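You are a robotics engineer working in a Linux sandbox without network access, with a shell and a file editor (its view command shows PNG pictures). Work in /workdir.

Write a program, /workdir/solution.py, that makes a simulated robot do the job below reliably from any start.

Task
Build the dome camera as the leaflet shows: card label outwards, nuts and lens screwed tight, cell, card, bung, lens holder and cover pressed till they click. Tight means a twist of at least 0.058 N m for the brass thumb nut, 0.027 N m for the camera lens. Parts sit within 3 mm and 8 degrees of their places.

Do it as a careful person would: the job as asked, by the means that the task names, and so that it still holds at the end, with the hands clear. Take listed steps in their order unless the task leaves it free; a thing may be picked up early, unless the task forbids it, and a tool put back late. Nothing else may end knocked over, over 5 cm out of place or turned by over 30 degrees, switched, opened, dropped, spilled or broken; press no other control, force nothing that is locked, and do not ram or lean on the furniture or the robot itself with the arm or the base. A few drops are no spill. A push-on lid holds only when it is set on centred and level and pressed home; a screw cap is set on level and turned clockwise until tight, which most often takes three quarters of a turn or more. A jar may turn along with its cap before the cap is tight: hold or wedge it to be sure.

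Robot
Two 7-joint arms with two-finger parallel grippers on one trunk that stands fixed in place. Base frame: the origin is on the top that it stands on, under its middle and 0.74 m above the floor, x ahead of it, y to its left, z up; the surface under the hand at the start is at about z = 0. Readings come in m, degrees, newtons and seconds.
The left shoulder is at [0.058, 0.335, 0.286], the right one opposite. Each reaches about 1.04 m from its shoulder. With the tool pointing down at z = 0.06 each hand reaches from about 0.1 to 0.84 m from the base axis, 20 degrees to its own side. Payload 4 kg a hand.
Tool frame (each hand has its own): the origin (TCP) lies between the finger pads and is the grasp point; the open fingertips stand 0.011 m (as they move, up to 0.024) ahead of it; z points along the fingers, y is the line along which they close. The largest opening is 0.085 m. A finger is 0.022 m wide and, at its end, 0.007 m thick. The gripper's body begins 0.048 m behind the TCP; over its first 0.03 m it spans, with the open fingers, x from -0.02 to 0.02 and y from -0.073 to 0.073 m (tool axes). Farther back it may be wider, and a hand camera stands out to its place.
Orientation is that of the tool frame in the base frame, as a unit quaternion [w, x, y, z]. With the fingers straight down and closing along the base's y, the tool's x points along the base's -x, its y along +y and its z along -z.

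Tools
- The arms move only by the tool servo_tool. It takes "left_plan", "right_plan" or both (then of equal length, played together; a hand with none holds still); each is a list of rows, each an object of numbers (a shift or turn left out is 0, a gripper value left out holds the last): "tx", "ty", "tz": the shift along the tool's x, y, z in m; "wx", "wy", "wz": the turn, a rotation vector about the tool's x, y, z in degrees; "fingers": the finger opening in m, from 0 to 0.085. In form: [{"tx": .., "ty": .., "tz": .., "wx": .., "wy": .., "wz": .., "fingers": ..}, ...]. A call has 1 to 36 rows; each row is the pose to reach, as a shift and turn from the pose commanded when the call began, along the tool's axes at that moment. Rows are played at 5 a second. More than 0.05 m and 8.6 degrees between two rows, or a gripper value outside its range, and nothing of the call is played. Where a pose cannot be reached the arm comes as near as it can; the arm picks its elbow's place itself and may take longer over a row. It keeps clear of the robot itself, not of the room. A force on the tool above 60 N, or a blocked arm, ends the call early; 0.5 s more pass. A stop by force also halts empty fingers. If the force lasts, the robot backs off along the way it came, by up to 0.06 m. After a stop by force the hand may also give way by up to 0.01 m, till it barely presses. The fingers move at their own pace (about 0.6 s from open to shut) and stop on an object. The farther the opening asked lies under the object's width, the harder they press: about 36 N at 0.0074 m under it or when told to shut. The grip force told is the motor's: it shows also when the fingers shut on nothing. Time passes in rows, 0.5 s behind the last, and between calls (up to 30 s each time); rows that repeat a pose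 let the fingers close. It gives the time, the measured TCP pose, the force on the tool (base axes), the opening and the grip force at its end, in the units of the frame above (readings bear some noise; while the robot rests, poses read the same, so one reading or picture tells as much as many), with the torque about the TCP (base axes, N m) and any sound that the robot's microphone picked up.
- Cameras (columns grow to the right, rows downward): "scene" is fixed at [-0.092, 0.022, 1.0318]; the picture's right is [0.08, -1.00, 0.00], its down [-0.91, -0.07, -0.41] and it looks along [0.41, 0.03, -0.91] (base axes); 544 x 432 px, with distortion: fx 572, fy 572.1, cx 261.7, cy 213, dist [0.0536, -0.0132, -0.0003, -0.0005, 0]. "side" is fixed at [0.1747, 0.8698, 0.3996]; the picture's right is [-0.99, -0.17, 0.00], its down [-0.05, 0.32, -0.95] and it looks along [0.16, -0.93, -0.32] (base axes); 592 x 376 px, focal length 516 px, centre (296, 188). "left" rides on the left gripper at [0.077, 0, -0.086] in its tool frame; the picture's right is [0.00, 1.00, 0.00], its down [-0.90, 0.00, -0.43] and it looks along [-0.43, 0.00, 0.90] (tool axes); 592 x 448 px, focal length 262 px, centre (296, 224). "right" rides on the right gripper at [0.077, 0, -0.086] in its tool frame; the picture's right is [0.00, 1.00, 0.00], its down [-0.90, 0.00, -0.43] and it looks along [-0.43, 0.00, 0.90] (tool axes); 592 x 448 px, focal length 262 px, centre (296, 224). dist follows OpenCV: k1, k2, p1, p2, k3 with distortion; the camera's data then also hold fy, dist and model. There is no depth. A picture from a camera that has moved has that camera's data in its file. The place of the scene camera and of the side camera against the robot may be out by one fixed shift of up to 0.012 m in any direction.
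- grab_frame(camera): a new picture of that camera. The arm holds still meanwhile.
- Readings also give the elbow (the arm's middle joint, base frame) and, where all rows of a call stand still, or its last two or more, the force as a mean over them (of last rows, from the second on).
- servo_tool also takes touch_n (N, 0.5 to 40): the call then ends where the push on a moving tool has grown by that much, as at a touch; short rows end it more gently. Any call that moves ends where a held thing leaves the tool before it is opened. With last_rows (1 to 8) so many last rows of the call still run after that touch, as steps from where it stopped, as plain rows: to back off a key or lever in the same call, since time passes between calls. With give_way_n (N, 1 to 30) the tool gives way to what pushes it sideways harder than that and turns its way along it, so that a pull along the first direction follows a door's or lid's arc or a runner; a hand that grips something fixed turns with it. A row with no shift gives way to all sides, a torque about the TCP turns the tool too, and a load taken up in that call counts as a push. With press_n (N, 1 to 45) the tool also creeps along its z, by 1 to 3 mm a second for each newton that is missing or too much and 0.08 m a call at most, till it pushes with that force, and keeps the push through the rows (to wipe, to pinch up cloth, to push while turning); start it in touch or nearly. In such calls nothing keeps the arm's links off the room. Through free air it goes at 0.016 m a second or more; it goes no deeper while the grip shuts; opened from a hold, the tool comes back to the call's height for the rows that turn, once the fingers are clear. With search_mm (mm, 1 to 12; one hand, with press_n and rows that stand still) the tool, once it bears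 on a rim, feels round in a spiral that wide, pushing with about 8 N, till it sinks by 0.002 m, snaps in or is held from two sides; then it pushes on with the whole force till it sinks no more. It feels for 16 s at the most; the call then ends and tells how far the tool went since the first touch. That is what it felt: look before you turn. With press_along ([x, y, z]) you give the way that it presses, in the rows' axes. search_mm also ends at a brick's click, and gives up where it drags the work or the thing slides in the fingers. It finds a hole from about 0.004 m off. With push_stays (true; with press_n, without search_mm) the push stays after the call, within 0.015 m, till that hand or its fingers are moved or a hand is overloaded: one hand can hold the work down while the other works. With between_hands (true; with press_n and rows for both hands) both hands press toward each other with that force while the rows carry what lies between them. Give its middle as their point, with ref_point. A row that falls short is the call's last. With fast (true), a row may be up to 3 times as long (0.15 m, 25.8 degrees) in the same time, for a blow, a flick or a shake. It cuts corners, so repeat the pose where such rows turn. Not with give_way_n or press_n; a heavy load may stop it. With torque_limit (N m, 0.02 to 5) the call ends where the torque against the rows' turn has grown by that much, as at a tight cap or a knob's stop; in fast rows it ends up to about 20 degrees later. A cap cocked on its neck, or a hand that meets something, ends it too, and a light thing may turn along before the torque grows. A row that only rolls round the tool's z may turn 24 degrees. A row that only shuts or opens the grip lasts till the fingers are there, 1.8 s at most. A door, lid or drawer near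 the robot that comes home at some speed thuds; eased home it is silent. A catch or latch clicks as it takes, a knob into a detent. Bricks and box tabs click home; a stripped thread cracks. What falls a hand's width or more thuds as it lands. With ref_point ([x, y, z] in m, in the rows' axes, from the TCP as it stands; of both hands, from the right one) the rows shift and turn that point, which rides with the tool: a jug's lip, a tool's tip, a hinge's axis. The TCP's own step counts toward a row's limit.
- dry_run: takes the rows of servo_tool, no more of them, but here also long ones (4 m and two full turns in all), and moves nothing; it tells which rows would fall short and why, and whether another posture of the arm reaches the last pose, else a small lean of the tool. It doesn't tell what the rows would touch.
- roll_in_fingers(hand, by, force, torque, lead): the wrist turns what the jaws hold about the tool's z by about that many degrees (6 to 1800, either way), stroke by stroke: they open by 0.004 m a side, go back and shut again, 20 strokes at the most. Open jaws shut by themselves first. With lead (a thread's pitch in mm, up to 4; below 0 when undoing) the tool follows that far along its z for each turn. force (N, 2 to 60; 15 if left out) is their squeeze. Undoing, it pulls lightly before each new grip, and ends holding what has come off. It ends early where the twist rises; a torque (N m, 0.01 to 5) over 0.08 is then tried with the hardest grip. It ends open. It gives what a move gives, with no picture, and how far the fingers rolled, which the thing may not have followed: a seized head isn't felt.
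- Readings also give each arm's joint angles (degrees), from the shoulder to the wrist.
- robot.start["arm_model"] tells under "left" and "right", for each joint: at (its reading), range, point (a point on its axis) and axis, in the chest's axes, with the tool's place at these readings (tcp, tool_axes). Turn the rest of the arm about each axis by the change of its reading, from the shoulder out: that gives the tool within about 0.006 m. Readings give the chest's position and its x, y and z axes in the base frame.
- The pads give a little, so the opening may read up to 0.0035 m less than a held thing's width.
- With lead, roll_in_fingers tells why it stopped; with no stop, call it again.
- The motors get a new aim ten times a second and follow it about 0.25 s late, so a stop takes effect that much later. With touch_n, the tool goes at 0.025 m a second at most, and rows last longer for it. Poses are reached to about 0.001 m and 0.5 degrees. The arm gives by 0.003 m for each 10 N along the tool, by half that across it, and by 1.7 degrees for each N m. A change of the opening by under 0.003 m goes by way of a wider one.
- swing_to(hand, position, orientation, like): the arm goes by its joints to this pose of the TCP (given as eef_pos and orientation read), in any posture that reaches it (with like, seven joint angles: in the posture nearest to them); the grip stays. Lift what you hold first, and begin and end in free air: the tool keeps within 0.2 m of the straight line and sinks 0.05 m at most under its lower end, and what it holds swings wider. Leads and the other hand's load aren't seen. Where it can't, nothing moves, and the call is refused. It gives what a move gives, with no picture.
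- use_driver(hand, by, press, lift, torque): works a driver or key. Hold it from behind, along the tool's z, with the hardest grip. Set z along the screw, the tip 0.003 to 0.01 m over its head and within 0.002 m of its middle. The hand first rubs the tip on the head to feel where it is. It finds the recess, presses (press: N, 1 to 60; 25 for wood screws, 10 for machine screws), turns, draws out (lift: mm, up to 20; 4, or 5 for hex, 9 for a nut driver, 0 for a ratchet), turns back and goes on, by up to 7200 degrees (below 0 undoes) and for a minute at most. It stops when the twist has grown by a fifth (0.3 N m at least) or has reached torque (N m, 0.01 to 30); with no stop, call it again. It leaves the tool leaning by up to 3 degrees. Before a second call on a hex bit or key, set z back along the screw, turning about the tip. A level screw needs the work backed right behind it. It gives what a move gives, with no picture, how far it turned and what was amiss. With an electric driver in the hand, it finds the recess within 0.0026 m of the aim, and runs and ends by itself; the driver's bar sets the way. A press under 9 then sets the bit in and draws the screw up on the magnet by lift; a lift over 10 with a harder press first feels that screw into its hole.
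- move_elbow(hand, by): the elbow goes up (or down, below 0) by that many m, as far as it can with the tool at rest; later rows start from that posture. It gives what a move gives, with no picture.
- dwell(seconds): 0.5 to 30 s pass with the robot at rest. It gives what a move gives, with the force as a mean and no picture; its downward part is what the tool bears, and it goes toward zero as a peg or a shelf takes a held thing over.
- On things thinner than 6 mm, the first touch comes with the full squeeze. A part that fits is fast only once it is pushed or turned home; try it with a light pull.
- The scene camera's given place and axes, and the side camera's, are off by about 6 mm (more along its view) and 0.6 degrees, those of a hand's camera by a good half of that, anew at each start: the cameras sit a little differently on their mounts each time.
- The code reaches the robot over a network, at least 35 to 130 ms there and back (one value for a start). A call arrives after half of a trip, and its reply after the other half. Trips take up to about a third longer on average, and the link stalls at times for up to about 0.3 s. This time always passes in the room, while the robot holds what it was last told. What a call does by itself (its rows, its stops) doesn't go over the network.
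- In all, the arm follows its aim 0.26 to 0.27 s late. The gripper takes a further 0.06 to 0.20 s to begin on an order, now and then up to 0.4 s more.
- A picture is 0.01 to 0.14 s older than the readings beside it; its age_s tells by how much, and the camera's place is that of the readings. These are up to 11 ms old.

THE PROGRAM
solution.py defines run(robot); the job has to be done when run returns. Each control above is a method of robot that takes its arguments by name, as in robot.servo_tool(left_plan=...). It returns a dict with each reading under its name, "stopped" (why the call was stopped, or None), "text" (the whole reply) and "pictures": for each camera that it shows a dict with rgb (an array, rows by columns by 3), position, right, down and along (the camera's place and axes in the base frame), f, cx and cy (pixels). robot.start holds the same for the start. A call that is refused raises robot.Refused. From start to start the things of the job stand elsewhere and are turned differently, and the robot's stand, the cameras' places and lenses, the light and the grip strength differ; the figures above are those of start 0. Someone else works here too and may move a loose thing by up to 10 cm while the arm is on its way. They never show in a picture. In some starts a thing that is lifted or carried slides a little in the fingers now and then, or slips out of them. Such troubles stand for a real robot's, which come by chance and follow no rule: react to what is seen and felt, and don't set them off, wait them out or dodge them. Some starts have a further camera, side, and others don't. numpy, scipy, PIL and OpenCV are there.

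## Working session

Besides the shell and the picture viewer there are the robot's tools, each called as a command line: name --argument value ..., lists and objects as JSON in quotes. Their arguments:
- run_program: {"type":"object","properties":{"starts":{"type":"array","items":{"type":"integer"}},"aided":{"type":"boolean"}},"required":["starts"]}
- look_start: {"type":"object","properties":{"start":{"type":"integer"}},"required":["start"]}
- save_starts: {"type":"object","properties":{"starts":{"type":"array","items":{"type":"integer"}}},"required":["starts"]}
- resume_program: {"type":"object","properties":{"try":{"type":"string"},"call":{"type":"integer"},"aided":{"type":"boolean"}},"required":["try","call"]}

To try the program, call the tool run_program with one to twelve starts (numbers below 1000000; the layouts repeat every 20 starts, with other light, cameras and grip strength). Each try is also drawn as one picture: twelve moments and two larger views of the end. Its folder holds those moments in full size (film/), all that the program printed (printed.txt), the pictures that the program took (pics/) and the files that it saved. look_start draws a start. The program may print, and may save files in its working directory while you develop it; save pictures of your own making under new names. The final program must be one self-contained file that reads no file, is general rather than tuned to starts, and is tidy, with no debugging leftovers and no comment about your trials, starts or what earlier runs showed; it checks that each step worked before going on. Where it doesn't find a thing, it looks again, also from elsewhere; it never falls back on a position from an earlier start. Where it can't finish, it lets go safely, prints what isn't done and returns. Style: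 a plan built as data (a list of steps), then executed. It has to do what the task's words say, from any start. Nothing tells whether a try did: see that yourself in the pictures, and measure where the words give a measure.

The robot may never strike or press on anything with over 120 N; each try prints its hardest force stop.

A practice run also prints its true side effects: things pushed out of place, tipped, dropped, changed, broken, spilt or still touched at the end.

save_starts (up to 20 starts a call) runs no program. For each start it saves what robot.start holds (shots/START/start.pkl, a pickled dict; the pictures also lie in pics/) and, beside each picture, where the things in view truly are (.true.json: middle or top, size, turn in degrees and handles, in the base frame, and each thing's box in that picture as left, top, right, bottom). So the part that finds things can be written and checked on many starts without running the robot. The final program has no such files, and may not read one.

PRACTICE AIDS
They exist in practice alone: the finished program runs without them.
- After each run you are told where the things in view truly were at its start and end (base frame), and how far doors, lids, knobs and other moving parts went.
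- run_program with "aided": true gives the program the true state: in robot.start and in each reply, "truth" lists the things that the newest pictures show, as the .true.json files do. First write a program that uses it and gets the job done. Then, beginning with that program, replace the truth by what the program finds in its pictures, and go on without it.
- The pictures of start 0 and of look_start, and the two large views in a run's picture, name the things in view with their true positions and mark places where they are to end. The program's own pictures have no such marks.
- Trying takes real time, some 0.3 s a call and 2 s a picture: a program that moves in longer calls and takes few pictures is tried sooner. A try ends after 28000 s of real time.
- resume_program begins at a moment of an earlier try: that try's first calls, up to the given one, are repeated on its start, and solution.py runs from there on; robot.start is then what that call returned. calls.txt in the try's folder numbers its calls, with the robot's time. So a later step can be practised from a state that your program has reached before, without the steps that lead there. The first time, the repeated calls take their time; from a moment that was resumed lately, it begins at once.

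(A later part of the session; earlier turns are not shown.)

```bash
cd /workdir && grep -E '^#|heard|since' runs/010_start45/log.txt | sed -E 's/ j3 -?[0-9]+ j7 -?[0-9]+//; s/ +/ /g; s/np.float64//g; s/; the commanded pose is now the measured one//' | grep -vE '^# (truth|seen|again|\[)' | cut -c1-210 | head -150
```

```text
# CAL left [-0.1823 0.1961 0. ] 0.41498771459107786 0.5956403552382994 [-0.399 3.1951 7.9225] [ 0.2268 0.1003 -0.2376]
# CAL right [-0.2461 -0.0153 0. ] 0.14072856113897103 0.5741545752679313 [-0.4202 -0.5886 -0.4323] [ 0.0521 -0.1202 -0.0045]
# ===== cell
# seat yaw ((4.058745653791628), 90, (0.004058745653791628))
# held [ 0.3669 0. 37.9006] fit x [-0.0957 0.055 37.9006] fit xz [-0.1704 0.0336 37.6788] 0.6340852268246374 [0.4964]
# true in hand [ 0.5647 0.0656 24.9009] 0 believed [ 0.3669 0. 25.2506]
# first touch foot [ 6. -45.1 20.4]
66 t108 servo l 5 {'press_n': 6, 'search_mm': 3} p [326.5 -15. 53.2] yaw 90.1 tilt 0.3 F [0.1, 1.1, 0.3] Tz -0.01 op 14.6 g 23 stopped in row 5 (left hand): it sank and bears again, or is held from two sides {'
# searched foot [ 6.4 -45.5 15.3]
# press 6 foot [ 6.4 -45.4 13.8]
# press 10 foot [ 6.5 -45.4 13.6]
# press 14 foot [ 6.8 -45.6 13. ]
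# press 18 foot [ 6.8 -46.5 10.4]
# press 24 foot [ 6.9 -46.6 10.4]
# press 32 foot [ 7.1 -46.8 10.3]
# press 40 foot [ 7.2 -46.9 10.3]
# eased foot [ 7.1 -46.4 10.8]
# TRUTH [ 7. -45. 27.] 176.0 1 [0.014, 0.04]
# ===== capsule
# seat yaw ((2.5456772248301167), -90, (0.002545677224830117))
# held [ 0.4166 0. 36.9008] fit x [ 0.0178 0.2053 36.9008] fit xz [-2.311 0.0749 38.8953] 1.7747764659948932 [0.1954]
# true in hand [-0.4749 0.0671 24.7974] 0 believed [ 0.4166 0. 24.9008]
# first touch foot [ 7. 45.9 22.8]
104 t170 servo r 5 {'press_n': 6, 'search_mm': 3} p [327.6 73.5 50.8] yaw -90.0 tilt 0.7 F [-1.1, -0.6, 0.5] Tz 0.06 op 13.0 g 23 stopped in row 5 (right hand): it sank and bears again, or is held from two side
# searched foot [ 7.7 44.4 13.9]
# press 4 foot [ 7.7 44.6 13.8]
# eased foot [ 7.7 44.7 14. ]
# TRUTH [ 8. 44. 26.] 109.0 0 [0.014, 0.038]
# ===== bung
# seat yaw ((2.3479475294601246), 90, (0.0023479475294601246))
# held [ 0.2556 0. 35.1001] fit x [-0.246 -0.0844 35.1001] fit xz [-1.4973 -0.0326 36.1395] 1.9668685827762262 [0.315]
# true in hand [-0.2009 0.371 25.2991] 1 believed [ 0.2556 0. 25.6001]
# first touch foot [ 45.3 -21.7 23.3]
135 t219 servo l 5 {'press_n': 6, 'search_mm': 3} p [368. 7.7 54.4] yaw 89.8 tilt 0.4 F [2.2, -0.6, 0.4] Tz 0.03 op 18.6 g 23 stopped in row 5 (left hand): it sank and bears again, or is held from two sides {'t
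# searched foot [ 47.9 -22.8 19.3]
# press 6 foot [ 47.7 -22.7 19.3]
# press 10 foot [ 47.7 -22.8 19.2]
138 t226 servo l 8 {'press_n': 14} p [367.8 7.3 51.3] yaw 89.8 tilt 0.3 F [-0.5, 4.0, 13.9] Tz -0.01 op 18.6 g 23 {'heard': 'snap'} heard: snap
# press 14 foot [ 47.7 -23.1 16.2]
# eased foot [ 47.3 -23.2 16.3]
# TRUTH [ 47. -22. 26.] 164.0 1 [0.016, 0.036]
# ===== card
# seat yaw ((5.905859936004908), -90, (0.0059058599360049075))
# held [-0.1115 0. 44.1998] fit x [ 1.3502 0.5995 44.1998] fit xz [ 0.6576 0.5643 45.098 ] 0.622831370263903 [0.2949]
# true in hand [-0.8588 -0.3623 28.4018] 0 believed [-0.1115 0. 28.1998]
# first touch foot [-46.2 -0.4 27.2]
169 t267 servo r 5 {'press_n': 6, 'search_mm': 3} p [274.3 30.1 59.8] yaw -89.8 tilt 0.2 F [1.9, 0.6, 0.2] Tz 0.01 op 2.1 g 17 stopped in row 5 (right hand): it sank and bears again, or is held from two sides {
# searched foot [-45.6 -0. 15.6]
# press 6 foot [-45.4 -0. 15.5]
# press 10 foot [-45.3 0.1 15.3]
# press 14 foot [-45.2 0.2 15.2]
# press 18 foot [-45.1 0.4 15.1]
# press 24 foot [-45. 1. 13.6]
# press 32 foot [-45. 1.9 7.5]
# press 40 foot [-44.9 2.1 7.5]
# eased foot [-45.6 1.3 8.1]
# TRUTH [-46. -1. 32.] -90.0 1 [0.016, 0.048]
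# ===== blue board
# seat yaw ((0.7000000000000478), 90, (0.0007000000000000478))
# held [-0.1644 0. 16.3997] fit x [ 0.1035 0.1241 16.3997] fit xz [ 0.3614 0.1298 15.9589] 0.3861241314793268 [0.411]
# true in hand [ 0.2 0.2 10.1] 1 believed [-0.1644 0. 10.8997]
# first touch foot [-0.4 -0.8 20. ]
# press 4 foot [-0.3 -0.8 19.8]
# eased foot [-0.5 -0.8 20. ]
# TRUTH [-1. -1. 26.] -89.0 0 [0.02, 0.031]
# ===== spacer
# seat yaw ((3.05515874028131), 75, (0.0032218254069479764))
# held [-0.3499 0. 28.8992] fit x [-1.2598 -0.0646 28.8992] fit xz [-0.0876 0.0882 27.4729] 2.142210677209555 [0.2024]
# true in hand [-0.2894 0.079 22.1 ] 0 believed [-0.3499 0. 22.8992]
# first touch foot [-20.6 -20.4 25.4]
235 t362 servo l 5 {'press_n': 6, 'search_mm': 3} p [299.5 10. 49.4] yaw 74.5 tilt 0.8 F [0.8, 0.1, 0.5] Tz -0.03 op 11.0 g 23 stopped in row 5 (left hand): it sank and bears again, or is held from two sides {'
# searched foot [-20.3 -20. 20.5]
# press 4 foot [-20.2 -20.1 20.4]
# eased foot [-20.2 -20.1 20.5]
# TRUTH [-20. -20. 28.] 145.0 0 [0.022, 0.034]
# ===== spacer
# seat yaw ((3.055158740281313), 105, (0.00322182540694798))
# held [ 0.1995 0. 28.7999] fit x [-0.1774 0.1832 28.7999] fit xz [ 0.542 0.2047 27.4182] 1.6586900975921552 [0.3793]
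# true in hand [ 0.7457 -0.0057 22.2987] 0 believed [ 0.1995 0. 22.7999]
# first touch foot [-19.8 20.1 21.4]
# press 4 foot [-19.5 19.8 21.2]
# eased foot [-19.5 19.9 21.3]
# TRUTH [-20. 19. 28.] -62.0 0 [0.022, 0.034]
# ===== spacer
# NO GRASP
# ===== green board
# seat yaw ((2.5500000000000473), 90, (0.0025500000000000475))
# held [-0.0491 0. 16.1993] fit x [-0.3018 -0.2899 16.1993] fit xz [ 0.2882 -0.2308 15.1964] 0.32340516134055236 [0.3004]
# true in hand [ 0.5848 -0.4787 12.7015] 2 believed [-0.0491 0. 13.3993]
# first touch foot [ 0.5 0.8 42.3]
297 t452 servo l 5 {'press_n': 6, 'search_mm': 3} p [321.1 31.1 49.2] yaw 90.6 tilt 1.0 F [-6.0, -2.6, 7.2] Tz -0.14 op 55.6 g 23 {'the left tool went since the first touch': [0.0007, 0.0007, -0.0005]} the left
# searched foot [ 0.8 1.1 33. ]
# press 4 foot [ 0.9 1.1 33.2]
# eased foot [ 0.9 1.2 33.3]
# TRUTH [ 1. -0. 35.] -90.0 8 [0.028, 0.041]
# ===== nut
# seat yaw ((0.7074516391209755), -120, (0.0010407849724543088))
# held [ 0.1523 0. 29.0001] fit x [-1.2108 -0.4544 29.0001] fit xz [-1.4921 -0.3912 29.5192] 1.1136842773211477 [0.4054]
# true in hand [-0.5239 -0.1842 23.2002] 0 believed [ 0.1523 0. 24.0001]
# first touch foot [-20. -19.6 39.2]
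# pressed foot [-20.1 -19.6 39.2]
# rolled foot [-20.5 -20.8 38. ]
# rolled foot [-20. -20.2 36.8]
# rolled foot [-20.2 -20.7 35.6]
# rolled foot [-20.2 -20.7 34.6]
# rolled foot [-19.8 -20.8 34.5]
# rolled foot [-20.2 -20.2 35. ]
# TRUTH [-20. -20. 40.] 151.0 0 [0.035, 0.045]
# ===== nut
# seat yaw ((0.7074516391209755), 120, (0.0010407849724543088))
# held [ 0.6559 0. 28.3981] fit x [-0.2628 0.0628 28.3981] fit xz [ 0.0743 0.0895 27.7519] 0.47239987990801474 [0.5444]
# true in hand [ 0.2435 -0.1047 23.3006] 0 believed [ 0.6559 0. 23.3981]
# first touch foot [-19.8 19.6 39.2]
# pressed foot [-19.7 19.6 39.1]
# rolled foot [-20.1 20. 37.9]
# rolled foot [-20.1 20.6 37.6]
# rolled foot [-19.8 20.2 37.2]
# rolled foot [-20. 20.2 36.4]
# rolled foot [-19.9 20. 35.6]
# rolled foot [-19.7 21.1 34.8]
# rolled foot [-19.1 19.8 34.9]
# TRUTH [-19. 21. 40.] 16.0 0 [0.035, 0.045]
# ===== nut
# SLIP
# seat yaw ((0.04078497245430836), -90, (4.078497245430836e-05))
# held [-0.202 0. 28.6002] fit x [-1.1291 -0.0124 28.6002] fit xz [-1.3579 -0.015 28.617 ] 2.0988690422482805 [0.3038]
# true in hand [-1.2648 0.0352 22.8967] 1 believed [-0.202 0. 23.6002]
# first touch foot [21.1 0.6 42.1]
# pressed foot [21.1 0.6 39. ]
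# rolled foot [21.2 0.7 37.9]
# rolled foot [21.1 0.6 37.4]
# rolled foot [21.6 -0.2 36.8]
# rolled foot [21.6 -0.5 36.1]
# rolled foot [22.1 0. 35.1]
# rolled foot [21.8 -0.3 35. ]
# rolled foot [21.7 0.2 35.1]
# TRUTH [22. -0. 40.] -49.0 0 [0.035, 0.045]
# ===== lens holder
# NO GRASP
# ===== lamp ring
# seat yaw ((3.351801655587261), -180, (0.004351801655587261))
# held [ 0.082 0. 19.9987] fit x [-1.3457 -0.0473 19.9987] fit xz [ 0.1868 -0.1756 17.5675] 2.6493214979924202 [0.4426]
# true in hand [ 0.2992 0.3664 16.8029] 1 believed [ 0.082 0. 17.9987]
# first touch foot [-0.5 -0.8 44.8]
# press 4 foot [-0.4 -0.7 44.7]
# eased foot [-0.4 -0.7 44.8]
# TRUTH [ 0. -1. 48.] 180.0 0 [0.045, 0.051]
# ===== lens
# seat yaw (6.0, 90, (0.009137542882233821))
# held [ 0.128 0. 34.0012] fit x [-0.0585 0.3841 34.0012] fit xz [-1.0045 0.3171 36.1378] 1.8268901622801121 [0.5424]
```

```bash
cd /workdir && ./lg 010_start45 '===== lens$' 200 330 | grep -vE 'PIC|dwell' | sed -n '12,75p' | cut -c1-300
```

```text
516 t1292 servo l 2 p [ 244.3 -309.5 42.3] yaw 90.1 tilt 0.3 F [0.4, 0.5, 0.2] Tz -0.01 op 20.1 g 23 
517 t1294 servo l 1 {'touch_n': 15} p [ 244.1 -309.1 72.7] yaw 90.1 tilt 0.3 F [0.4, -0.1, 0.5] Tz 0.02 op 20.1 g 23 
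# seat yaw (6.0, 90, (0.009137542882233821))
518 t1298 servo l 14 p [320.5 33. 110.7] yaw 89.8 tilt 0.4 F [-0.1, 0.3, -1.2] Tz 0.01 op 20.1 g 23 
# held [ 0.128 0. 34.0012] fit x [-0.0585 0.3841 34.0012] fit xz [-1.0045 0.3171 36.1378] 1.8268901622801121 [0.5424]
# true in hand [ 0.8363 0.7288 23.1987] 0 believed [ 0.128 0. 23.5012]
521 t1300 servo l 1 p [320.1 32.1 94.9] yaw 90.0 tilt 0.4 F [-0.5, 0.3, -0.1] Tz 0.02 op 20.1 g 22 
522 t1301 servo l 1 p [319.8 30.4 95.1] yaw 89.8 tilt 0.4 F [0.9, 0.5, -0.3] Tz 0.0 op 20.1 g 22 
523 t1302 servo l 1 p [320.1 29.5 93.9] yaw 89.8 tilt 0.4 F [-0.6, -0.3, -0.2] Tz 0.01 op 20.1 g 23 
524 t1302 servo l 1 p [319.8 30.7 94.9] yaw 90.0 tilt 0.4 F [0.5, -0.4, 0.0] Tz -0.03 op 20.1 g 22 
525 t1304 servo l 1 {'touch_n': 3} p [319.7 29.4 79.3] yaw 89.8 tilt 0.4 F [-0.3, 0.6, -0.4] Tz 0.02 op 20.1 g 23 
# first touch foot [-0. -0.6 45.6]
527 t1306 servo l 5 {'press_n': 3} p [319.5 29.5 77.5] yaw 89.8 tilt 0.5 F [0.0, 0.3, 4.2] Tz 0.06 op 20.1 g 23 
# pressed foot [-0.3 -0.8 43.5]
530 t1337 roll_ l 0 {'by': 360, 'force': 15, 'torque': 0.04, 'lead': 2.0} p [320.3 30.5 77.6] yaw -98.9 tilt 0.1 F [-0.4, 0.3, -0.7] Tz 0.05 op 29.7 g 0 {'fingers rolled': 360.0, 'strokes': 4} fingers rolled: 360.0 | strokes: 4
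# rolled foot [ 0.4 0.6 43.6]
# [(128.0, [0.044, 0.065])]
533 t1380 roll_ l 0 {'by': 360, 'force': 15, 'torque': 0.04, 'lead': 2.0} p [319.6 30.4 77.9] yaw 81.2 tilt 0.5 F [0.5, 0.1, -0.6] Tz 0.01 op 30.0 g 0 {'fingers rolled': 360.0, 'strokes': 4} fingers rolled: 360.0 | strokes: 4
# rolled foot [-0.3 0.6 43.9]
# [(133.0, [0.041, 0.067])]
536 t1414 roll_ l 0 {'by': 360, 'force': 15, 'torque': 0.04, 'lead': 2.0} p [321.3 30.9 79.1] yaw 81.2 tilt 0.2 F [-1.0, 0.7, -0.2] Tz -0.01 op 30.6 g 0 {'fingers rolled': 360.0, 'strokes': 4} fingers rolled: 360.0 | strokes: 4
# rolled foot [ 1.4 0.9 45.1]
# [(135.0, [0.04, 0.068])]
539 t1447 roll_ l 0 {'by': 360, 'force': 15, 'torque': 0.04, 'lead': 2.0} p [322.2 32.4 79.1] yaw 80.7 tilt 0.4 F [0.5, -0.2, -0.3] Tz 0.04 op 30.6 g 0 {'fingers rolled': 360.0, 'strokes': 4} fingers rolled: 360.0 | strokes: 4
# rolled foot [ 2.2 2.5 45.1]
# [(138.0, [0.041, 0.067])]
542 t1480 roll_ l 0 {'by': 360, 'force': 15, 'torque': 0.04, 'lead': 2.0} p [322.7 32.3 79.1] yaw 80.7 tilt 0.5 F [-0.1, 0.1, -0.1] Tz 0.0 op 29.7 g 0 {'fingers rolled': 360.0, 'strokes': 4} fingers rolled: 360.0 | strokes: 4
# rolled foot [ 2.8 2.5 45.1]
# [(138.0, [0.042, 0.065])]
545 t1515 roll_ l 0 {'by': 360, 'force': 15, 'torque': 0.04, 'lead': 2.0} p [322.3 32.1 80.2] yaw 80.3 tilt 0.4 F [0.0, -0.2, -0.2] Tz -0.06 op 30.1 g 0 {'fingers rolled': 360.0, 'strokes': 4} fingers rolled: 360.0 | strokes: 4
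# rolled foot [ 2.5 2. 46.2]
# [(131.0, [0.042, 0.065])]
548 t1549 roll_ l 0 {'by': 360, 'force': 15, 'torque': 0.04, 'lead': 2.0} p [322.3 30.9 80.7] yaw 80.6 tilt 0.4 F [0.0, 0.1, 0.1] Tz -0.02 op 29.7 g 0 {'fingers rolled': 360.0, 'strokes': 4} fingers rolled: 360.0 | strokes: 4
# rolled foot [ 2.2 1. 46.7]
# [(133.0, [0.041, 0.063])]
551 t1582 roll_ l 0 {'by': 360, 'force': 15, 'torque': 0.04, 'lead': 2.0} p [322.9 29.8 80.4] yaw 80.1 tilt 0.4 F [1.1, -0.4, -0.6] Tz 0.03 op 29.7 g 0 {'fingers rolled': 360.0, 'strokes': 4} fingers rolled: 360.0 | strokes: 4
# rolled foot [ 2.9 -0.1 46.4]
# [(133.0, [0.041, 0.063])]
554 t1584 servo l 2 p [322.9 29.8 80.3] yaw 80.1 tilt 0.4 F [-0.6, 0.6, -0.4] Tz 0.04 op 23.0 g 0 
555 t1586 servo l 2 p [323.2 28.9 141.6] yaw 80.1 tilt 0.3 F [0.3, -0.3, -0.3] Tz 0.03 op 23.0 g 0 
# TRUTH [ 3. -0. 52.] 133.0 3 [0.041, 0.063]
# ===== collar
558 t1591 servo l 16 p [324.4 425.4 520.5] yaw 166.4 tilt 0.4 F [-0.1, -0.4, -0.4] Tz 0.01 op 23.0 g 0 
559 t1596 servo r 22 p [457.8 -82. 107.5] yaw -89.8 tilt 0.2 F [0.0, 0.7, 0.2] Tz 0.0 op 42.5 g 0 
# truth [0.459, -0.082, 0.018] 13.0 0
# seen [458.4583 -81.6507 8.3 ] 0.0 moved [ 0.4583 -0.6507 0. ] [0.746]
562 t1599 servo r 2 p [457.6 -82.6 56.8] yaw -89.8 tilt 0.2 F [-0.9, 0.0, 0.8] Tz -0.02 op 42.5 g 0 
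563 t1599 servo r 1 p [458.5 -83. 56. ] yaw -90.0 tilt 0.2 F [-0.1, 0.2, 0.5] Tz -0.02 op 42.5 g 0 
564 t1600 servo r 1 p [458.2 -81.5 55. ] yaw -90.0 tilt 0.2 F [0.1, -0.5, -0.2] Tz 0.03 op 42.5 g 0 
565 t1602 servo r 1 {'touch_n': 5} p [458.3 -81.5 37.3] yaw -90.0 tilt 0.2 F [-0.8, -0.3, -0.7] Tz 0.03 op 42.5 g 0 
566 t1602 servo r 1 p [458.4 -81.4 37.6] yaw -90.0 tilt 0.2 F [0.5, 0.2, 0.4] Tz 0.03 op 42.5 g 0 
# again [ 0.0785 -0.1821 0. ] [0.4659]
569 t1605 servo r 2 p [458.4 -81.4 37.6] yaw -90.0 tilt 0.2 F [0.3, -0.1, 0.2] Tz -0.01 op 29.8 g 23 
570 t1607 servo r 1 {'touch_n': 15} p [459. -81.8 66.2] yaw -90.0 tilt 0.2 F [1.1, 0.6, 0.5] Tz 0.01 op 29.8 g 23 
# seat yaw (6.0, -90, (0.006285494180517508))
571 t1610 servo r 10 p [318.9 31. 117.7] yaw -90.0 tilt 0.2 F [-1.0, -1.0, -1.1] Tz -0.04 op 29.8 g 22 
# held [-0.3336 0. 29.2989] fit x [-0.6208 -0.096 29.2989] fit xz [-1.123 -0.1012 29.6804] 0.9134381177776133 [0.2065]
# true in hand [-0.9566 -0.0434 19.9976] 0 believed [-0.3336 0. 20.2989]
574 t1612 servo r 1 p [320. 31.4 102.8] yaw -90.0 tilt 0.2 F [0.1, 0.4, -0.2] Tz 0.03 op 29.8 g 22 
575 t1612 servo r 1 p [319.8 29.7 104.4] yaw -90.0 tilt 0.2 F [-0.4, 0.4, -0.3] Tz 0.02 op 29.8 g 23 
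576 t1613 servo r 1 p [319.9 29.9 104.4] yaw -90.0 tilt 0.2 F [-0.4, 0.1, 0.3] Tz -0.02 op 29.8 g 22 
577 t1614 servo r 1 p [319.8 29.9 104.3] yaw -90.0 tilt 0.2 F [0.5, 1.1, 0.2] Tz -0.03 op 29.8 g 23 
578 t1616 servo r 1 {'touch_n': 3} p [320.9 31.2 90.2] yaw -89.8 tilt 0.2 F [-0.6, 0.2, -0.5] Tz 0.0 op 29.8 g 23 stopped in row 1 (right hand): the force on the tool changed by as much as was asked; the commanded pose now lies on the row's line, as far along as the tool got {'stopped in row 1 (righ
# first touch foot [ 0.2 1. 61.3]
```

```bash
cd /workdir && for s in 62 42; do grep -E '^#|heard|since' runs/010_start$s/log.txt | sed -E 's/ j3 -?[0-9]+ j7 -?[0-9]+//; s/ +/ /g; s/np.float64//g; s/; the commanded pose is now the measured one//' | grep -vE '^# (again|\[|press|eased|seat yaw)' | cut -c1-170 | head -26; done
```

```text
# CAL left [0.0032 0.0312 0. ] 0.18755711112726203 0.5768710577794252 [ 0.006 4.3712 -3.5927] [-0.0407 0.0421 -0.2582]
# CAL right [ 0.0141 -0.151 0. ] -0.123616159367117 0.5757338469650691 [ 2.8461 1.0331 -9.4682] [0.3511 0.4382 0.0187]
# ===== cell
# truth [0.145, 0.211, 0.013] -2.0 0
# seen [145.5465 210.8244 0. ] 0.0 moved [ 0.5465 -0.1756 0. ] [0.5375]
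# held [-0.2189 0. 38.4998] fit x [-0.6856 0.2568 38.4998] fit xz [-0.5 0.237 37.6317] 1.2520361296229365 [0.3872]
# true in hand [ 0.1 0.127 25.8005] 1 believed [-0.2189 0. 25.8498]
# first touch foot [ 5.9 -44.9 23.7]
80 t148 servo r 5 {'press_n': 6, 'search_mm': 3} p [326. -64.3 53.7] yaw -89.8 tilt 0.2 F [-1.0, -1.0, 1.0] Tz -0.03 op 13.7 g 38 stopped in row 5 (right hand): it sank a
# searched foot [ 5.9 -44.6 15.2]
# TRUTH [ 6. -45. 27.] 13.0 0 [0.014, 0.04]
# ===== capsule
# truth [0.488, 0.257, 0.02] -112.0 0
# seen [487.8877 256.6103 8.3 ] 0.0 moved [-0.1123 -0.3897 0. ] [0.6448]
# held [ 0.089 0. 36.0004] fit x [-0.5675 0.1264 36.0004] fit xz [-2.5158 0.2463 39.1316] 1.1454394713696627 [0.1079]
# true in hand [-0.7642 0.0021 22.6979] 0 believed [ 0.089 0. 24.0004]
# first touch foot [ 6.4 45.3 13.4]
# TRUTH [ 6. 45. 26.] -112.0 0 [0.014, 0.038]
# ===== bung
# truth [0.426, 0.28, 0.018] 20.0 0
# seen [426.1327 279.5814 8.3 ] 0.0 moved [ 0.1327 -0.4186 0. ] [0.6098]
# held [ 0.1192 0. 35.8994] fit x [ 0.4625 -0.2804 35.8994] fit xz [-2.4253 -0.1169 39.3092] 2.410694901896435 [0.35]
# true in hand [-0.5863 -0.1621 26.803 ] 1 believed [ 0.1192 0. 26.3994]
# first touch foot [ 45.3 -21.9 21.1]
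147 t246 servo l 5 {'press_n': 6, 'search_mm': 3} p [364.4 -42.7 53.5] yaw 90.8 tilt 0.8 F [-0.7, 0.9, 0.1] Tz -0.03 op 18.7 g 38 stopped in row 5 (left hand): it sank an
# searched foot [ 44.6 -22.4 17.6]
# CAL left [-0.1703 0.0218 0. ] 0.14022237891553857 0.5856614698046202 [ 1.1429 -2.5362 3.435 ] [0.2927 0.0403 0.1118]
# CAL right [0.1574 0.1668 0. ] -0.11591230337029401 0.5519462729075979 [ 0.4029 1.1937 -5.9412] [ 0.0167 -0.1302 0.2186]
# ===== cell
# truth [0.145, 0.211, 0.013] -2.0 0
# seen [145.4879 210.9483 0. ] 0.0 moved [ 0.4879 -0.0517 0. ] [0.5812]
# held [ 0.2325 0. 37.9994] fit x [ 0.0519 -0.0798 37.9994] fit xz [ 0.9445 -0.0296 36.5805] 0.3472103989647178 [0.4259]
# true in hand [ 0.1313 -0.1687 24.3001] 0 believed [ 0.2325 0. 25.3494]
# first touch foot [ 6.1 -45.2 20. ]
66 t116 servo r 5 {'press_n': 6, 'search_mm': 3} p [326.4 -64.9 52.4] yaw -90.5 tilt 0.4 F [0.6, 0.0, 1.3] Tz 0.0 op 13.9 g 37 stopped in row 5 (right hand): it sank and 
# searched foot [ 6.6 -44.6 14.4]
# TRUTH [ 7. -45. 27.] 12.0 0 [0.014, 0.04]
# ===== capsule
# truth [0.488, 0.257, 0.02] -112.0 0
# seen [487.8461 257.3601 8.3 ] 0.0 moved [-0.1539 0.3601 0. ] [0.7247]
# held [ 0.0309 0. 36.6027] fit x [ 0.1372 -0.0277 36.6027] fit xz [-0.8147 0.0494 37.4582] 0.7063571385194692 [0.0988]
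# true in hand [ 0.6601 0.1362 24.8037] 0 believed [ 0.0309 0. 24.6027]
# first touch foot [ 6.6 45.1 21.8]
102 t173 servo l 5 {'press_n': 6, 'search_mm': 3} p [325.8 26.7 50.6] yaw 90.2 tilt 1.2 F [0.1, 0.2, 1.0] Tz -0.02 op 12.7 g 37 stopped in row 5 (left hand): it sank and 
# searched foot [ 6.3 46.1 14. ]
# TRUTH [ 6. 45. 26.] -112.0 0 [0.014, 0.038]
# ===== bung
# truth [0.426, 0.28, 0.018] 20.0 0
# seen [426.3865 279.4463 8.3 ] 0.0 moved [ 0.3865 -0.5537 0. ] [0.6341]
# held [ 0.3543 0. 36.0004] fit x [ 0.0906 -0.1927 36.0004] fit xz [-0.5381 -0.1618 36.4235] 1.0816359451792144 [0.3774]
# true in hand [ 0.4745 -0.0266 26.3989] 2 believed [ 0.3543 0. 26.5004]
# first touch foot [ 44.9 -22. 20.8]
```

```bash
cd /workdir && cat > lg <<'E'
#!/bin/bash
# lg run from-pattern [n] [width] [exclude]
sed -E 's/ j3 -?[0-9]+ j7 -?[0-9]+//; s/ +/ /g; s/np.float64//g; s/; the commanded pose is now the measured one//; s/; the commanded pose now lies on the row.s line, as far along as the tool got//; s/\{.stopped in row[^}]*\}//; s/stopped in row ([0-9]+) \((left|right) hand\)/S\1/g; s/the force on the tool changed by as much as was asked/touch/g; s/it sank and bears again, or is held from two sides/sank/g; s/the (left|right) tool went since the first touch/went/g;s/([0-9]\.[0-9][0-9])[0-9]{3,}/\1/g' /workdir/runs/$1/log.txt | awk -v p="$2" '$0~p{f=1} f' | grep -vE "${5:-PIC|dwell}" | head -${3:-60} | cut -c1-${4:-200}
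E
./lg 010_start62 '===== bung' 62 170 | tail -48
```

```text
138 t227 servo l 15 p [365. -42.9 81. ] yaw 90.0 tilt 0.1 F [0.9, -0.7, -0.3] Tz 0.0 op 18.7 g 38 
# held [ 0.1192 0. 35.8994] fit x [ 0.4625 -0.2804 35.8994] fit xz [-2.4253 -0.1169 39.3092] 2.41 [0.35]
# true in hand [-0.5863 -0.1621 26.803 ] 1 believed [ 0.1192 0. 26.3994]
141 t229 servo l 1 p [366.4 -41.3 63.7] yaw 90.0 tilt 0.3 F [-0.5, 0.1, 0.4] Tz -0.01 op 18.7 g 38 
142 t230 servo l 1 p [365.2 -42.8 64.3] yaw 90.0 tilt 0.3 F [-0.1, -0.1, 0.2] Tz -0.01 op 18.7 g 38 
143 t231 servo l 1 p [364.9 -41.8 64.3] yaw 90.0 tilt 0.3 F [-0.1, 0.4, 0.2] Tz 0.0 op 18.7 g 38 
144 t232 servo l 1 p [365.3 -41.7 65.4] yaw 90.0 tilt 0.3 F [-1.1, 0.2, 0.1] Tz 0.01 op 18.7 g 38 
145 t233 servo l 1 {'touch_n': 3} p [365.2 -41.9 56.9] yaw 90.0 tilt 0.3 F [1.4, 0.5, -1.1] Tz -0.01 op 18.7 g 37 S1: touch  S1: touch; the commanded pose now lies on the
# first touch foot [ 45.3 -21.9 21.1]
147 t246 servo l 5 {'press_n': 6, 'search_mm': 3} p [364.4 -42.7 53.5] yaw 90.8 tilt 0.8 F [-0.7, 0.9, 0.1] Tz -0.03 op 18.7 g 38 S5: sank {'went': [-0.0008, -0.0004, -0.
# searched foot [ 44.6 -22.4 17.6]
148 t249 servo l 8 {'press_n': 6} p [364.5 -42.7 53.4] yaw 90.9 tilt 0.6 F [-1.3, 2.1, 7.0] Tz -0.01 op 18.7 g 38 
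# press 6 foot [ 44.7 -22.5 17.5]
149 t251 servo l 8 {'press_n': 10} p [364.7 -42.6 51.8] yaw 90.9 tilt 0.6 F [-1.8, 2.8, 10.1] Tz 0.0 op 18.7 g 38 {'heard': 'snap'} heard: snap
# press 10 foot [ 44.9 -22.4 15.9]
150 t253 servo l 6 {'press_n': 1} p [364.6 -42.6 51.8] yaw 90.9 tilt 0.6 F [-0.8, 0.3, 3.1] Tz 0.04 op 18.7 g 38 
# eased foot [ 44.8 -22.4 15.9]
153 t255 servo l 2 p [364.5 -42.6 50.8] yaw 90.9 tilt 0.6 F [0.5, -0.6, -0.1] Tz 0.0 op 22.3 g 0 
154 t256 servo l 2 p [363.1 -44.8 112.7] yaw 90.9 tilt 0.7 F [-0.2, -0.3, 0.1] Tz -0.01 op 22.3 g 0 
# TRUTH [ 45. -22. 26.] 21.0 1 [0.016, 0.035]
# ===== card
157 t262 servo l 18 p [336.8 374.5 519.9] yaw 127.8 tilt 0.3 F [-0.4, -0.3, -1.0] Tz 0.02 op 22.3 g 0 
158 t268 servo r 26 p [254.4 230. 121. ] yaw -89.8 tilt 0.6 F [-1.0, -1.1, 0.1] Tz -0.01 op 21.8 g 0 
# truth [0.253, 0.23, 0.024] -90.0 0
161 t270 servo r 2 p [254.8 231.6 67.7] yaw -89.8 tilt 0.6 F [-0.3, 0.7, -0.2] Tz 0.03 op 21.8 g 0 
162 t271 servo r 1 p [254.3 230.5 70.1] yaw -89.8 tilt 0.0 F [-0.1, -0.2, 0.1] Tz -0.04 op 21.8 g 0 
163 t272 servo r 1 p [255.2 229.4 70.2] yaw -89.8 tilt 0.0 F [0.6, 0.3, 0.2] Tz 0.04 op 21.8 g 0 
164 t273 servo r 1 p [255.1 229.5 70.2] yaw -89.8 tilt 0.0 F [-1.0, -0.2, 0.0] Tz -0.03 op 21.8 g 0 
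165 t274 servo r 1 {'touch_n': 5} p [255.3 230.4 52.2] yaw -89.8 tilt 0.2 F [0.4, 0.2, 0.4] Tz 0.0 op 21.8 g 0 
166 t275 servo r 1 p [255.3 230.5 52.6] yaw -89.8 tilt 0.0 F [-0.1, -0.2, 0.9] Tz 0.04 op 21.8 g 0 
169 t278 servo r 2 p [253.7 230.6 53. ] yaw -89.8 tilt 0.2 F [-2.8, 0.9, -0.2] Tz -0.03 op 2.0 g 31 
170 t279 servo r 1 {'touch_n': 15} p [256.1 230.7 83.8] yaw -89.9 tilt 0.0 F [0.2, 0.7, -0.2] Tz 0.0 op 2.0 g 31 
# seat yaw ((5.90), -90, (0.00))
171 t282 servo r 11 p [276.1 -21. 94.7] yaw -89.9 tilt 0.0 F [-0.1, 0.7, -0.8] Tz -0.04 op 2.0 g 32 
# held [-0.6039 0. 44.6961] fit x [-0.7571 0.1047 44.6961] fit xz [-0.5042 0.0807 44.3269] 0.18 [0.]
# true in hand [ 0.1003 -0.1999 28.2 ] 0 believed [-0.6039 0. 28.6961]
174 t284 servo r 1 p [275.5 -20.5 79.2] yaw -89.9 tilt 0.2 F [-0.2, -0.5, 0.2] Tz 0.03 op 2.0 g 32 
175 t285 servo r 1 p [273.7 -20.6 78.4] yaw -89.9 tilt 0.0 F [-0.2, 0.3, -0.1] Tz 0.0 op 2.0 g 31 
176 t286 servo r 1 p [272.4 -18.9 78.4] yaw -89.9 tilt 0.2 F [0.2, -0.6, -0.7] Tz 0.0 op 2.0 g 32 
177 t287 servo r 1 p [273.8 -19. 78.6] yaw -89.9 tilt 0.0 F [0.4, 0.4, 0.1] Tz 0.01 op 2.0 g 31 
178 t288 servo r 1 {'touch_n': 3} p [273.6 -19.8 65.9] yaw -89.9 tilt 0.2 F [0.0, -0.7, -2.2] Tz 0.0 op 2.0 g 32 S1: touch  S1: touch; the commanded pose now lies on the 
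# first touch foot [-46.3 -0.1 21.5]
180 t292 servo r 5 {'press_n': 6, 'search_mm': 3} p [273.5 -19.4 60.4] yaw -89.9 tilt 0.0 F [-1.4, -0.7, 1.1] Tz 0.05 op 2.0 g 32 S5: sank {'went': [-0.0001, 0.0, -0.0045
# searched foot [-46.5 -0. 15.7]
181 t294 servo r 8 {'press_n': 6} p [273.6 -19.3 60.3] yaw -89.9 tilt 0.0 F [-2.3, -2.0, 7.8] Tz 0.0 op 2.0 g 32 
# press 6 foot [-46.4 0.1 15.6]
182 t296 servo r 8 {'press_n': 10} p [273.7 -19.2 60.1] yaw -89.9 tilt 0.2 F [-2.6, -2.1, 10.6] Tz 0.03 op 2.0 g 32 
# press 10 foot [-46.3 0.1 15.4]
```

```bash
cd /workdir && sed -i 's/s\/; the commanded pose now lies on the row.s line, as far along as the tool got\/\/;/s\/; the commanded pose now lies on the row.s line, as far along as the tool got\/\/g;/' lg && ./lg 010_start62 '^182 ' 26 150; echo; ./lg 010_start42 '===== bung' 400 150 'PIC|dwell|^[0-9]|held|seen|again|seat yaw' | head -42
```

```text
182 t296 servo r 8 {'press_n': 10} p [273.7 -19.2 60.1] yaw -89.9 tilt 0.2 F [-2.6, -2.1, 10.6] Tz 0.03 op 2.0 g 32 
# press 10 foot [-46.3 0.1 15.4]
183 t299 servo r 8 {'press_n': 14} p [273.7 -19.1 60.1] yaw -89.9 tilt 0.2 F [-1.9, -3.6, 14.8] Tz -0.04 op 2.0 g 32 
# press 14 foot [-46.3 0.2 15.4]
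184 t301 servo r 8 {'press_n': 18} p [273.9 -19. 60. ] yaw -89.9 tilt 0.2 F [-2.1, -4.0, 16.7] Tz -0.01 op 2.0 g 32 
# press 18 foot [-46.1 0.3 15.3]
185 t303 servo r 8 {'press_n': 24} p [274.3 -18.6 59.8] yaw -89.9 tilt 0.1 F [-2.4, -4.4, 24.2] Tz -0.01 op 2.0 g 31 
# press 24 foot [-45.6 0.7 15.1]
186 t305 servo r 8 {'press_n': 32} p [274.4 -18.5 59.6] yaw -89.8 tilt 0.2 F [-3.7, -4.8, 29.8] Tz -0.02 op 2.0 g 32 
# press 32 foot [-45.5 0.9 14.9]
187 t308 servo r 8 {'press_n': 40} p [274.4 -18.4 59.4] yaw -89.9 tilt 0.2 F [-4.4, -6.5, 39.5] Tz -0.01 op 2.0 g 32 
# press 40 foot [-45.5 1. 14.7]
188 t309 servo r 6 {'press_n': 1} p [274.1 -18.9 60.2] yaw -89.8 tilt 0.2 F [-1.2, 0.3, 2.5] Tz 0.02 op 2.0 g 32 
# eased foot [-45.9 0.6 15.5]
191 t312 servo r 2 p [273.9 -19.1 59.2] yaw -89.8 tilt 0.0 F [-0.3, 1.0, 0.2] Tz 0.02 op 4.8 g 0 
192 t313 servo r 2 p [272.9 -18.1 120.3] yaw -89.8 tilt 0.3 F [0.4, 0.0, 0.1] Tz 0.02 op 4.8 g 0 
# TRUTH [-46. 1. 32.] -90.0 0 [0.016, 0.048]
# ===== blue board
195 t318 servo r 17 p [ 324.6 -414. 521.5] yaw -171.9 tilt 0.3 F [-0.4, 0.4, -0.9] Tz 0.0 op 4.8 g 0 
196 t321 servo l 12 p [334.9 142.1 104. ] yaw 89.8 tilt 0.1 F [-0.7, -0.1, -0.2] Tz 0.04 op 68.2 g 0 
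# truth [0.333, 0.146, 0.022] -90.0 0
# seen [333.3231 145.1795 17. ] 0.30 moved [-1.6769 0.1795 0. ] [0.4027]
199 t324 servo l 2 p [334.1 142.5 54.9] yaw 89.8 tilt 0.0 F [-1.2, -0.5, 0.2] Tz 0.01 op 68.2 g 0 
200 t324 servo l 1 p [332.8 145.1 53.9] yaw 90.3 tilt 0.2 F [0.2, -0.8, -0.2] Tz 0.02 op 68.2 g 0 
201 t326 servo l 1 {'touch_n': 5} p [333.4 144.8 34.2] yaw 90.3 tilt 0.0 F [1.0, 0.3, 0.1] Tz -0.01 op 68.2 g 0 
202 t327 servo l 1 p [332.9 144.6 34.6] yaw 90.3 tilt 0.2 F [0.3, 0.5, 0.7] Tz 0.03 op 68.2 g 0 

# ===== bung
# truth [0.426, 0.28, 0.018] 20.0 0
# true in hand [ 0.4745 -0.0266 26.3989] 2 believed [ 0.3543 0. 26.5004]
# first touch foot [ 44.9 -22. 20.8]
# searched foot [ 43.5 -21.6 18.8]
# press 6 foot [ 43.7 -21.7 18.6]
# press 10 foot [ 43.7 -21.7 16.2]
# eased foot [ 43.6 -21.8 16.5]
# TRUTH [ 44. -21. 26.] 21.0 2 [0.016, 0.036]
# ===== card
# truth [0.254, 0.23, 0.024] -90.0 0
# true in hand [-0.5198 0.2186 28.5023] 0 believed [ 0.0231 0. 27.7001]
# first touch foot [-46.5 0. 22.7]
# searched foot [-46.4 -0. 16.1]
# press 6 foot [-46.4 -0. 16.1]
# press 10 foot [-46.3 0.1 15.8]
# press 14 foot [-46.2 0.2 15.7]
# press 18 foot [-46.1 0.3 15.6]
# press 24 foot [-46. 0.5 15.6]
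# press 32 foot [-45.7 0.6 15.4]
# press 40 foot [-45.5 1.4 14.4]
# eased foot [-46.2 1.2 15.5]
# TRUTH [-46. 1. 32.] -90.0 1 [0.016, 0.048]
# ===== blue board
# truth [0.334, 0.145, 0.023] -90.0 0
# true in hand [ 0.2683 0.2634 11.1995] 1 believed [-0.2472 0. 11.4983]
# first touch foot [ 0.3 0.6 19.9]
# press 4 foot [ 0.4 0.6 19.8]
# eased foot [ 0.5 0.6 19.9]
# TRUTH [-1. -0. 26.] -90.0 0 [0.02, 0.031]
# ===== spacer
# truth [0.466, 0.132, 0.014] 36.0 0
# true in hand [ 0.8407 0.3836 20.4031] 2 believed [ 0.7043 0. 22.5972]
# first touch foot [-18.8 -20.1 40.9]
# searched foot [-21.7 -19.4 19.6]
# press 4 foot [-21.7 -19.5 19.5]
# eased foot [-21.7 -19.4 19.6]
# TRUTH [-21. -20. 28.] 9.0 0 [0.022, 0.034]
# ===== spacer
# truth [0.178, 0.178, 0.006] -93.0 0
# true in hand [-0.2166 0.3081 21.6997] 0 believed [-0.0095 0. 22. ]
# first touch foot [-20.2 19.8 42.7]
```

```bash
cd /workdir && ./lg 010_start42 '===== spacer' 400 170 'PIC|dwell|held|seen|again|seat yaw' | awk '/first touch/{n++} n>=2' | head -14; echo ; ./lg 010_start62 '===== cell' 40 170 | tail -19 | grep -v '^#'; ./lg 010_start62 '===== blue' 400 200 'PIC|dwell|held|seen|again|seat yaw|truth|true in' | awk '/first touch/{n++} n>=1' | head -9
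```

```text
# first touch foot [-20.2 19.8 42.7]
263 t390 servo r 5 {'press_n': 6, 'search_mm': 3} p [299.3 -0.5 49.3] yaw -75.3 tilt 0.2 F [-0.4, 0.6, 2.1] Tz -0.02 op 12.2 g 38 S5: sank {'went': [-0.0004, -0.0005, -0.
# searched foot [-20.8 19.4 21.3]
264 t392 servo r 8 {'press_n': 4} p [299.3 -0.5 49.3] yaw -75.3 tilt 0.2 F [0.2, 0.0, 3.5] Tz 0.02 op 12.2 g 37 
# press 4 foot [-20.8 19.4 21.3]
265 t394 servo r 6 {'press_n': 1} p [299.3 -0.5 49.3] yaw -75.3 tilt 0.2 F [0.6, 0.7, 0.0] Tz -0.05 op 12.2 g 38 
# eased foot [-20.8 19.4 21.3]
268 t396 servo r 2 p [299.2 -0.4 48.6] yaw -75.3 tilt 0.2 F [-0.2, -0.2, -0.4] Tz -0.06 op 14.8 g 0 
269 t397 servo r 2 p [299.3 -1. 108.2] yaw -75.3 tilt 0.2 F [0.7, 0.6, 0.6] Tz -0.02 op 14.8 g 0 
# TRUTH [-21. 20. 28.] -78.0 0 [0.022, 0.034]
# ===== spacer
272 t402 servo r 13 p [257.8 334.7 106.7] yaw -89.8 tilt 0.2 F [0.2, -0.4, 0.9] Tz -0.02 op 23.8 g 0 
# truth [0.257, 0.335, 0.014] 2.0 0
275 t404 servo r 2 p [256. 335.6 50.4] yaw -89.8 tilt 0.2 F [0.9, -0.4, 0.6] Tz 0.0 op 23.8 g 0 

80 t148 servo r 5 {'press_n': 6, 'search_mm': 3} p [326. -64.3 53.7] yaw -89.8 tilt 0.2 F [-1.0, -1.0, 1.0] Tz -0.03 op 13.7 g 38 S5: sank {'went': [0.0002, 0.0002, -0.00
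81 t150 servo r 8 {'press_n': 6} p [326.1 -64.5 53. ] yaw -89.7 tilt 0.2 F [-1.2, -1.1, 6.1] Tz 0.03 op 13.7 g 38 
82 t152 servo r 8 {'press_n': 10} p [326.1 -64.5 52.4] yaw -89.7 tilt 0.2 F [-1.0, -1.4, 9.5] Tz -0.02 op 13.7 g 38 
83 t154 servo r 8 {'press_n': 14} p [326.1 -64.5 52.3] yaw -89.7 tilt 0.2 F [-2.4, -2.6, 14.7] Tz -0.03 op 13.7 g 37 
84 t157 servo r 8 {'press_n': 18} p [326.3 -64.4 52.2] yaw -89.7 tilt 0.3 F [-3.0, -3.5, 17.6] Tz 0.02 op 13.7 g 38 
85 t159 servo r 8 {'press_n': 24} p [326.4 -64.3 52. ] yaw -89.7 tilt 0.3 F [-4.0, -4.1, 23.8] Tz 0.0 op 13.7 g 38 
86 t161 servo r 8 {'press_n': 32} p [326.5 -63.8 48.1] yaw -89.7 tilt 0.1 F [-5.7, -4.5, 30.6] Tz 0.0 op 13.7 g 38 
87 t163 servo r 8 {'press_n': 40} p [326.5 -63.7 48. ] yaw -89.7 tilt 0.1 F [-5.5, -6.2, 40.6] Tz 0.03 op 13.7 g 38 
88 t165 servo r 6 {'press_n': 1} p [326.6 -63.8 48.6] yaw -89.7 tilt 0.1 F [-0.4, 2.8, 0.8] Tz 0.04 op 13.7 g 38 
# first touch foot [ 0.4 -0.2 20.1]
217 t345 servo l 8 {'press_n': 4} p [320.4 -20. 36.4] yaw 90.3 tilt 0.2 F [-0.3, -0.1, 3.1] Tz -0.03 op 56.0 g 38 
# press 4 foot [ 0.4 -0.2 20.1]
218 t347 servo l 6 {'press_n': 1} p [320.5 -20. 36.5] yaw 90.3 tilt 0.2 F [-0.1, -0.1, -1.0] Tz -0.03 op 56.0 g 38 
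# eased foot [ 0.5 -0.2 20.2]
221 t349 servo l 2 p [320.5 -20. 36.4] yaw 90.3 tilt 0.2 F [-0.2, -0.5, -0.8] Tz -0.01 op 59.4 g 0 
222 t350 servo l 2 p [321.2 -19.4 96.2] yaw 90.3 tilt 0.1 F [-0.6, -0.3, 0.1] Tz -0.01 op 59.4 g 0 
# TRUTH [ 0. -0. 25.] -90.0 0 [0.02, 0.031]
# ===== spacer
```

```bash
cd /workdir && ./lg 010_start42 '^272 ' 400 190 'PIC|dwell|held|seen|again|seat yaw' | head -50 | tail -42 | grep -vE 'servo . 1 p|^# (press|eased)'; echo;  ./lg 010_start62 '^222 ' 400 190 'PIC|dwell|held|seen|again|seat yaw|servo . [12] p|^# (press|eased)' | head -30
```

```text
283 t411 servo r 2 p [257.2 335. 36.6] yaw -89.8 tilt 0.2 F [-0.4, 0.4, -0.4] Tz 0.0 op 12.0 g 38 
284 t413 servo r 1 {'touch_n': 15} p [257.5 335.3 67.1] yaw -89.8 tilt 0.2 F [0.2, 0.4, 0.3] Tz 0.0 op 12.0 g 37 
285 t417 servo r 17 p [341.4 -21.5 90.9] yaw -180.0 tilt 0.3 F [0.3, 0.4, -0.4] Tz 0.02 op 12.0 g 38 
# true in hand [-0.3888 -0.1561 22.299 ] 0 believed [ 0.1376 0. 22.3005]
292 t423 servo r 1 {'touch_n': 3} p [340.3 -19.6 49.5] yaw -179.9 tilt 0.3 F [0.1, 0.4, 1.2] Tz -0.01 op 12.0 g 38 S1: touch  S1: touch
# first touch foot [20.6 0.5 21.2]
294 t427 servo r 8 {'press_n': 4} p [340.3 -19.6 49.3] yaw -179.9 tilt 0.3 F [0.1, -0.6, 4.3] Tz 0.01 op 12.0 g 38 
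295 t428 servo r 6 {'press_n': 1} p [340.3 -19.6 49.5] yaw -179.9 tilt 0.3 F [-0.1, -0.9, 0.9] Tz -0.01 op 12.0 g 37 
298 t431 servo r 2 p [340.4 -19.6 48.9] yaw -179.9 tilt 0.3 F [-0.2, 0.4, -0.2] Tz -0.02 op 14.8 g 0 
299 t432 servo r 2 p [341.1 -19.8 109.3] yaw -180.0 tilt 0.4 F [0.5, 0.7, -0.7] Tz 0.0 op 14.8 g 0 
# TRUTH [20. -0. 28.] -89.0 0 [0.022, 0.034]
# ===== green board
302 t437 servo r 17 p [ 328.3 -415.1 520.6] yaw 118.2 tilt 0.1 F [0.4, 0.6, -0.7] Tz 0.01 op 14.8 g 0 
303 t440 servo l 11 p [334.3 245.4 103.1] yaw 89.7 tilt 0.0 F [0.3, -0.2, -1.1] Tz 0.03 op 67.8 g 0 
# truth [0.334, 0.245, 0.02] -90.0 0
306 t442 servo l 2 p [333.5 245.8 46.8] yaw 90.0 tilt 0.4 F [1.2, -0.1, -0.3] Tz -0.02 op 67.8 g 0 
308 t444 servo l 1 {'touch_n': 5} p [332.9 245.5 34.1] yaw 90.0 tilt 0.3 F [0.0, -0.1, 0.2] Tz 0.0 op 67.8 g 0 
313 t449 servo l 2 p [334. 245.4 34. ] yaw 90.0 tilt 0.3 F [0.3, -0.1, 0.2] Tz -0.03 op 56.0 g 38 
314 t450 servo l 1 {'touch_n': 15} p [334.2 245.6 63.3] yaw 90.0 tilt 0.3 F [-0.7, 0.3, 0.0] Tz 0.01 op 56.0 g 38 
315 t454 servo l 14 p [319.3 -19.9 78.7] yaw 90.1 tilt 0.1 F [0.0, -0.2, 0.2] Tz 0.03 op 56.0 g 38 
# true in hand [ 0.2556 0.2815 13.0994] 1 believed [ 0.3354 0. 14.1988]
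320 t458 servo l 1 {'touch_n': 3} p [320.3 -19.3 59.3] yaw 90.0 tilt 0.3 F [-0.1, 1.2, 0.4] Tz -0.01 op 56.0 g 38 S1: touch  S1: touch
# first touch foot [ 0.2 0.3 42.3]
322 t463 servo l 5 {'press_n': 6, 'search_mm': 3} p [319.8 -19.1 49.7] yaw 89.8 tilt 1.0 F [-0.6, -0.2, 1.5] Tz 0.01 op 56.0 g 38 S5: sank {'went': [-0.0006, 0.0006, -0.0094], 'S5': 'sank; t
# searched foot [-0.5 0.5 32.7]
323 t466 servo l 8 {'press_n': 4} p [319.9 -19.4 49.4] yaw 89.8 tilt 1.1 F [-1.0, 0.2, 3.8] Tz 0.01 op 56.0 g 38 
324 t467 servo l 6 {'press_n': 1} p [319.8 -19.4 49.6] yaw 89.8 tilt 1.1 F [-0.6, 0.0, 1.3] Tz -0.05 op 56.0 g 38 
327 t470 servo l 2 p [319.8 -19.3 49.5] yaw 89.8 tilt 1.1 F [0.3, 0.3, -1.4] Tz 0.0 op 59.5 g 0 
328 t470 servo l 2 p [321.4 -18.7 109.3] yaw 89.8 tilt 1.1 F [0.0, 0.7, -0.5] Tz 0.0 op 59.5 g 0 

# TRUTH [ 0. -0. 25.] -90.0 0 [0.02, 0.031]
# ===== spacer
225 t356 servo l 9 p [467.4 132.7 105.1] yaw 89.7 tilt 0.4 F [-0.1, 0.5, 0.1] Tz 0.02 op 24.1 g 0 
# truth [0.465, 0.133, 0.014] 36.0 0
231 t361 servo l 1 {'touch_n': 5} p [465.5 131.8 36.4] yaw 90.2 tilt 0.5 F [0.8, 0.2, 0.2] Tz 0.0 op 24.1 g 0 
238 t368 servo l 1 {'touch_n': 15} p [466.3 133.5 65.1] yaw 90.1 tilt 0.4 F [0.3, -0.5, 0.3] Tz 0.0 op 12.0 g 38 
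239 t371 servo l 11 p [299.6 -42.9 92.2] yaw 75.1 tilt 0.3 F [0.0, 0.9, 1.4] Tz 0.0 op 12.0 g 38 
# true in hand [ 0.0554 -0.5094 22.0997] 0 believed [ 0.2632 0. 21.8026]
246 t377 servo l 1 {'touch_n': 3} p [300.2 -38.3 49.3] yaw 75.1 tilt 0.2 F [0.4, -0.7, 0.3] Tz 0.02 op 12.0 g 38 S1: touch  S1: touch
# first touch foot [-20.2 -18.7 21.5]
248 t380 servo l 8 {'press_n': 4} p [300.1 -38.5 49.2] yaw 75.1 tilt 0.4 F [-0.9, 0.0, 4.4] Tz -0.01 op 12.0 g 38 
249 t382 servo l 6 {'press_n': 1} p [300.1 -38.5 49.3] yaw 75.1 tilt 0.4 F [-0.2, 1.1, 2.0] Tz 0.01 op 12.0 g 37 
# TRUTH [-20. -19. 28.] 21.0 0 [0.022, 0.034]
# ===== spacer
256 t392 servo l 17 p [335.4 372.2 520.5] yaw 121.2 tilt 0.4 F [0.8, 0.3, 1.1] Tz 0.0 op 15.0 g 0 
257 t398 servo r 24 p [172.3 177.5 98.3] yaw -90.0 tilt 0.1 F [-0.2, 0.3, -0.1] Tz 0.01 op 24.1 g 0 
# truth [0.178, 0.178, 0.006] -93.0 0
264 t404 servo r 1 {'touch_n': 5} p [178.3 178.2 27.1] yaw -90.0 tilt 0.2 F [0.7, 0.1, -0.4] Tz -0.01 op 24.1 g 0 
270 t410 servo r 1 {'touch_n': 15} p [177.4 178.2 59.4] yaw -90.1 tilt 0.2 F [0.3, 0.2, 1.2] Tz -0.01 op 11.9 g 38 
271 t413 servo r 11 p [300.3 -1.1 90.1] yaw -75.0 tilt 0.1 F [0.1, -0.2, 0.9] Tz 0.04 op 11.9 g 38 
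# true in hand [-1.0014 -0.4077 22.4011] 0 believed [-0.4623 0. 22.6995]
278 t419 servo r 1 {'touch_n': 3} p [300.3 0.3 70.9] yaw -75.2 tilt 0.1 F [-0.6, 0.7, -0.1] Tz 0.0 op 11.9 g 38 S1: touch  S1: touch
# first touch foot [-19.6 19.8 42.1]
280 t429 servo r 5 {'press_n': 6, 'search_mm': 3} p [296.8 0.9 50. ] yaw -75.5 tilt 0.7 F [-0.5, -0.7, 0.2] Tz 0.0 op 11.9 g 38 S5: sank {'went': [-0.0031, 0.0004, 0.0], 'S5': 'sank; the com
# searched foot [-22.8 20.4 21.3]
281 t431 servo r 8 {'press_n': 4} p [296.9 0.9 49.9] yaw -75.5 tilt 0.7 F [0.3, -0.4, 3.4] Tz -0.01 op 11.9 g 38 
282 t433 servo r 6 {'press_n': 1} p [296.9 0.9 49.9] yaw -75.5 tilt 0.7 F [-0.6, -1.2, 3.7] Tz 0.05 op 11.9 g 38 
# TRUTH [-23. 20. 28.] -78.0 0 [0.022, 0.034]
# ===== spacer
289 t442 servo r 13 p [257.5 336.3 105. ] yaw -89.7 tilt 0.1 F [0.6, 0.4, -0.1] Tz 0.0 op 24.0 g 0 
```

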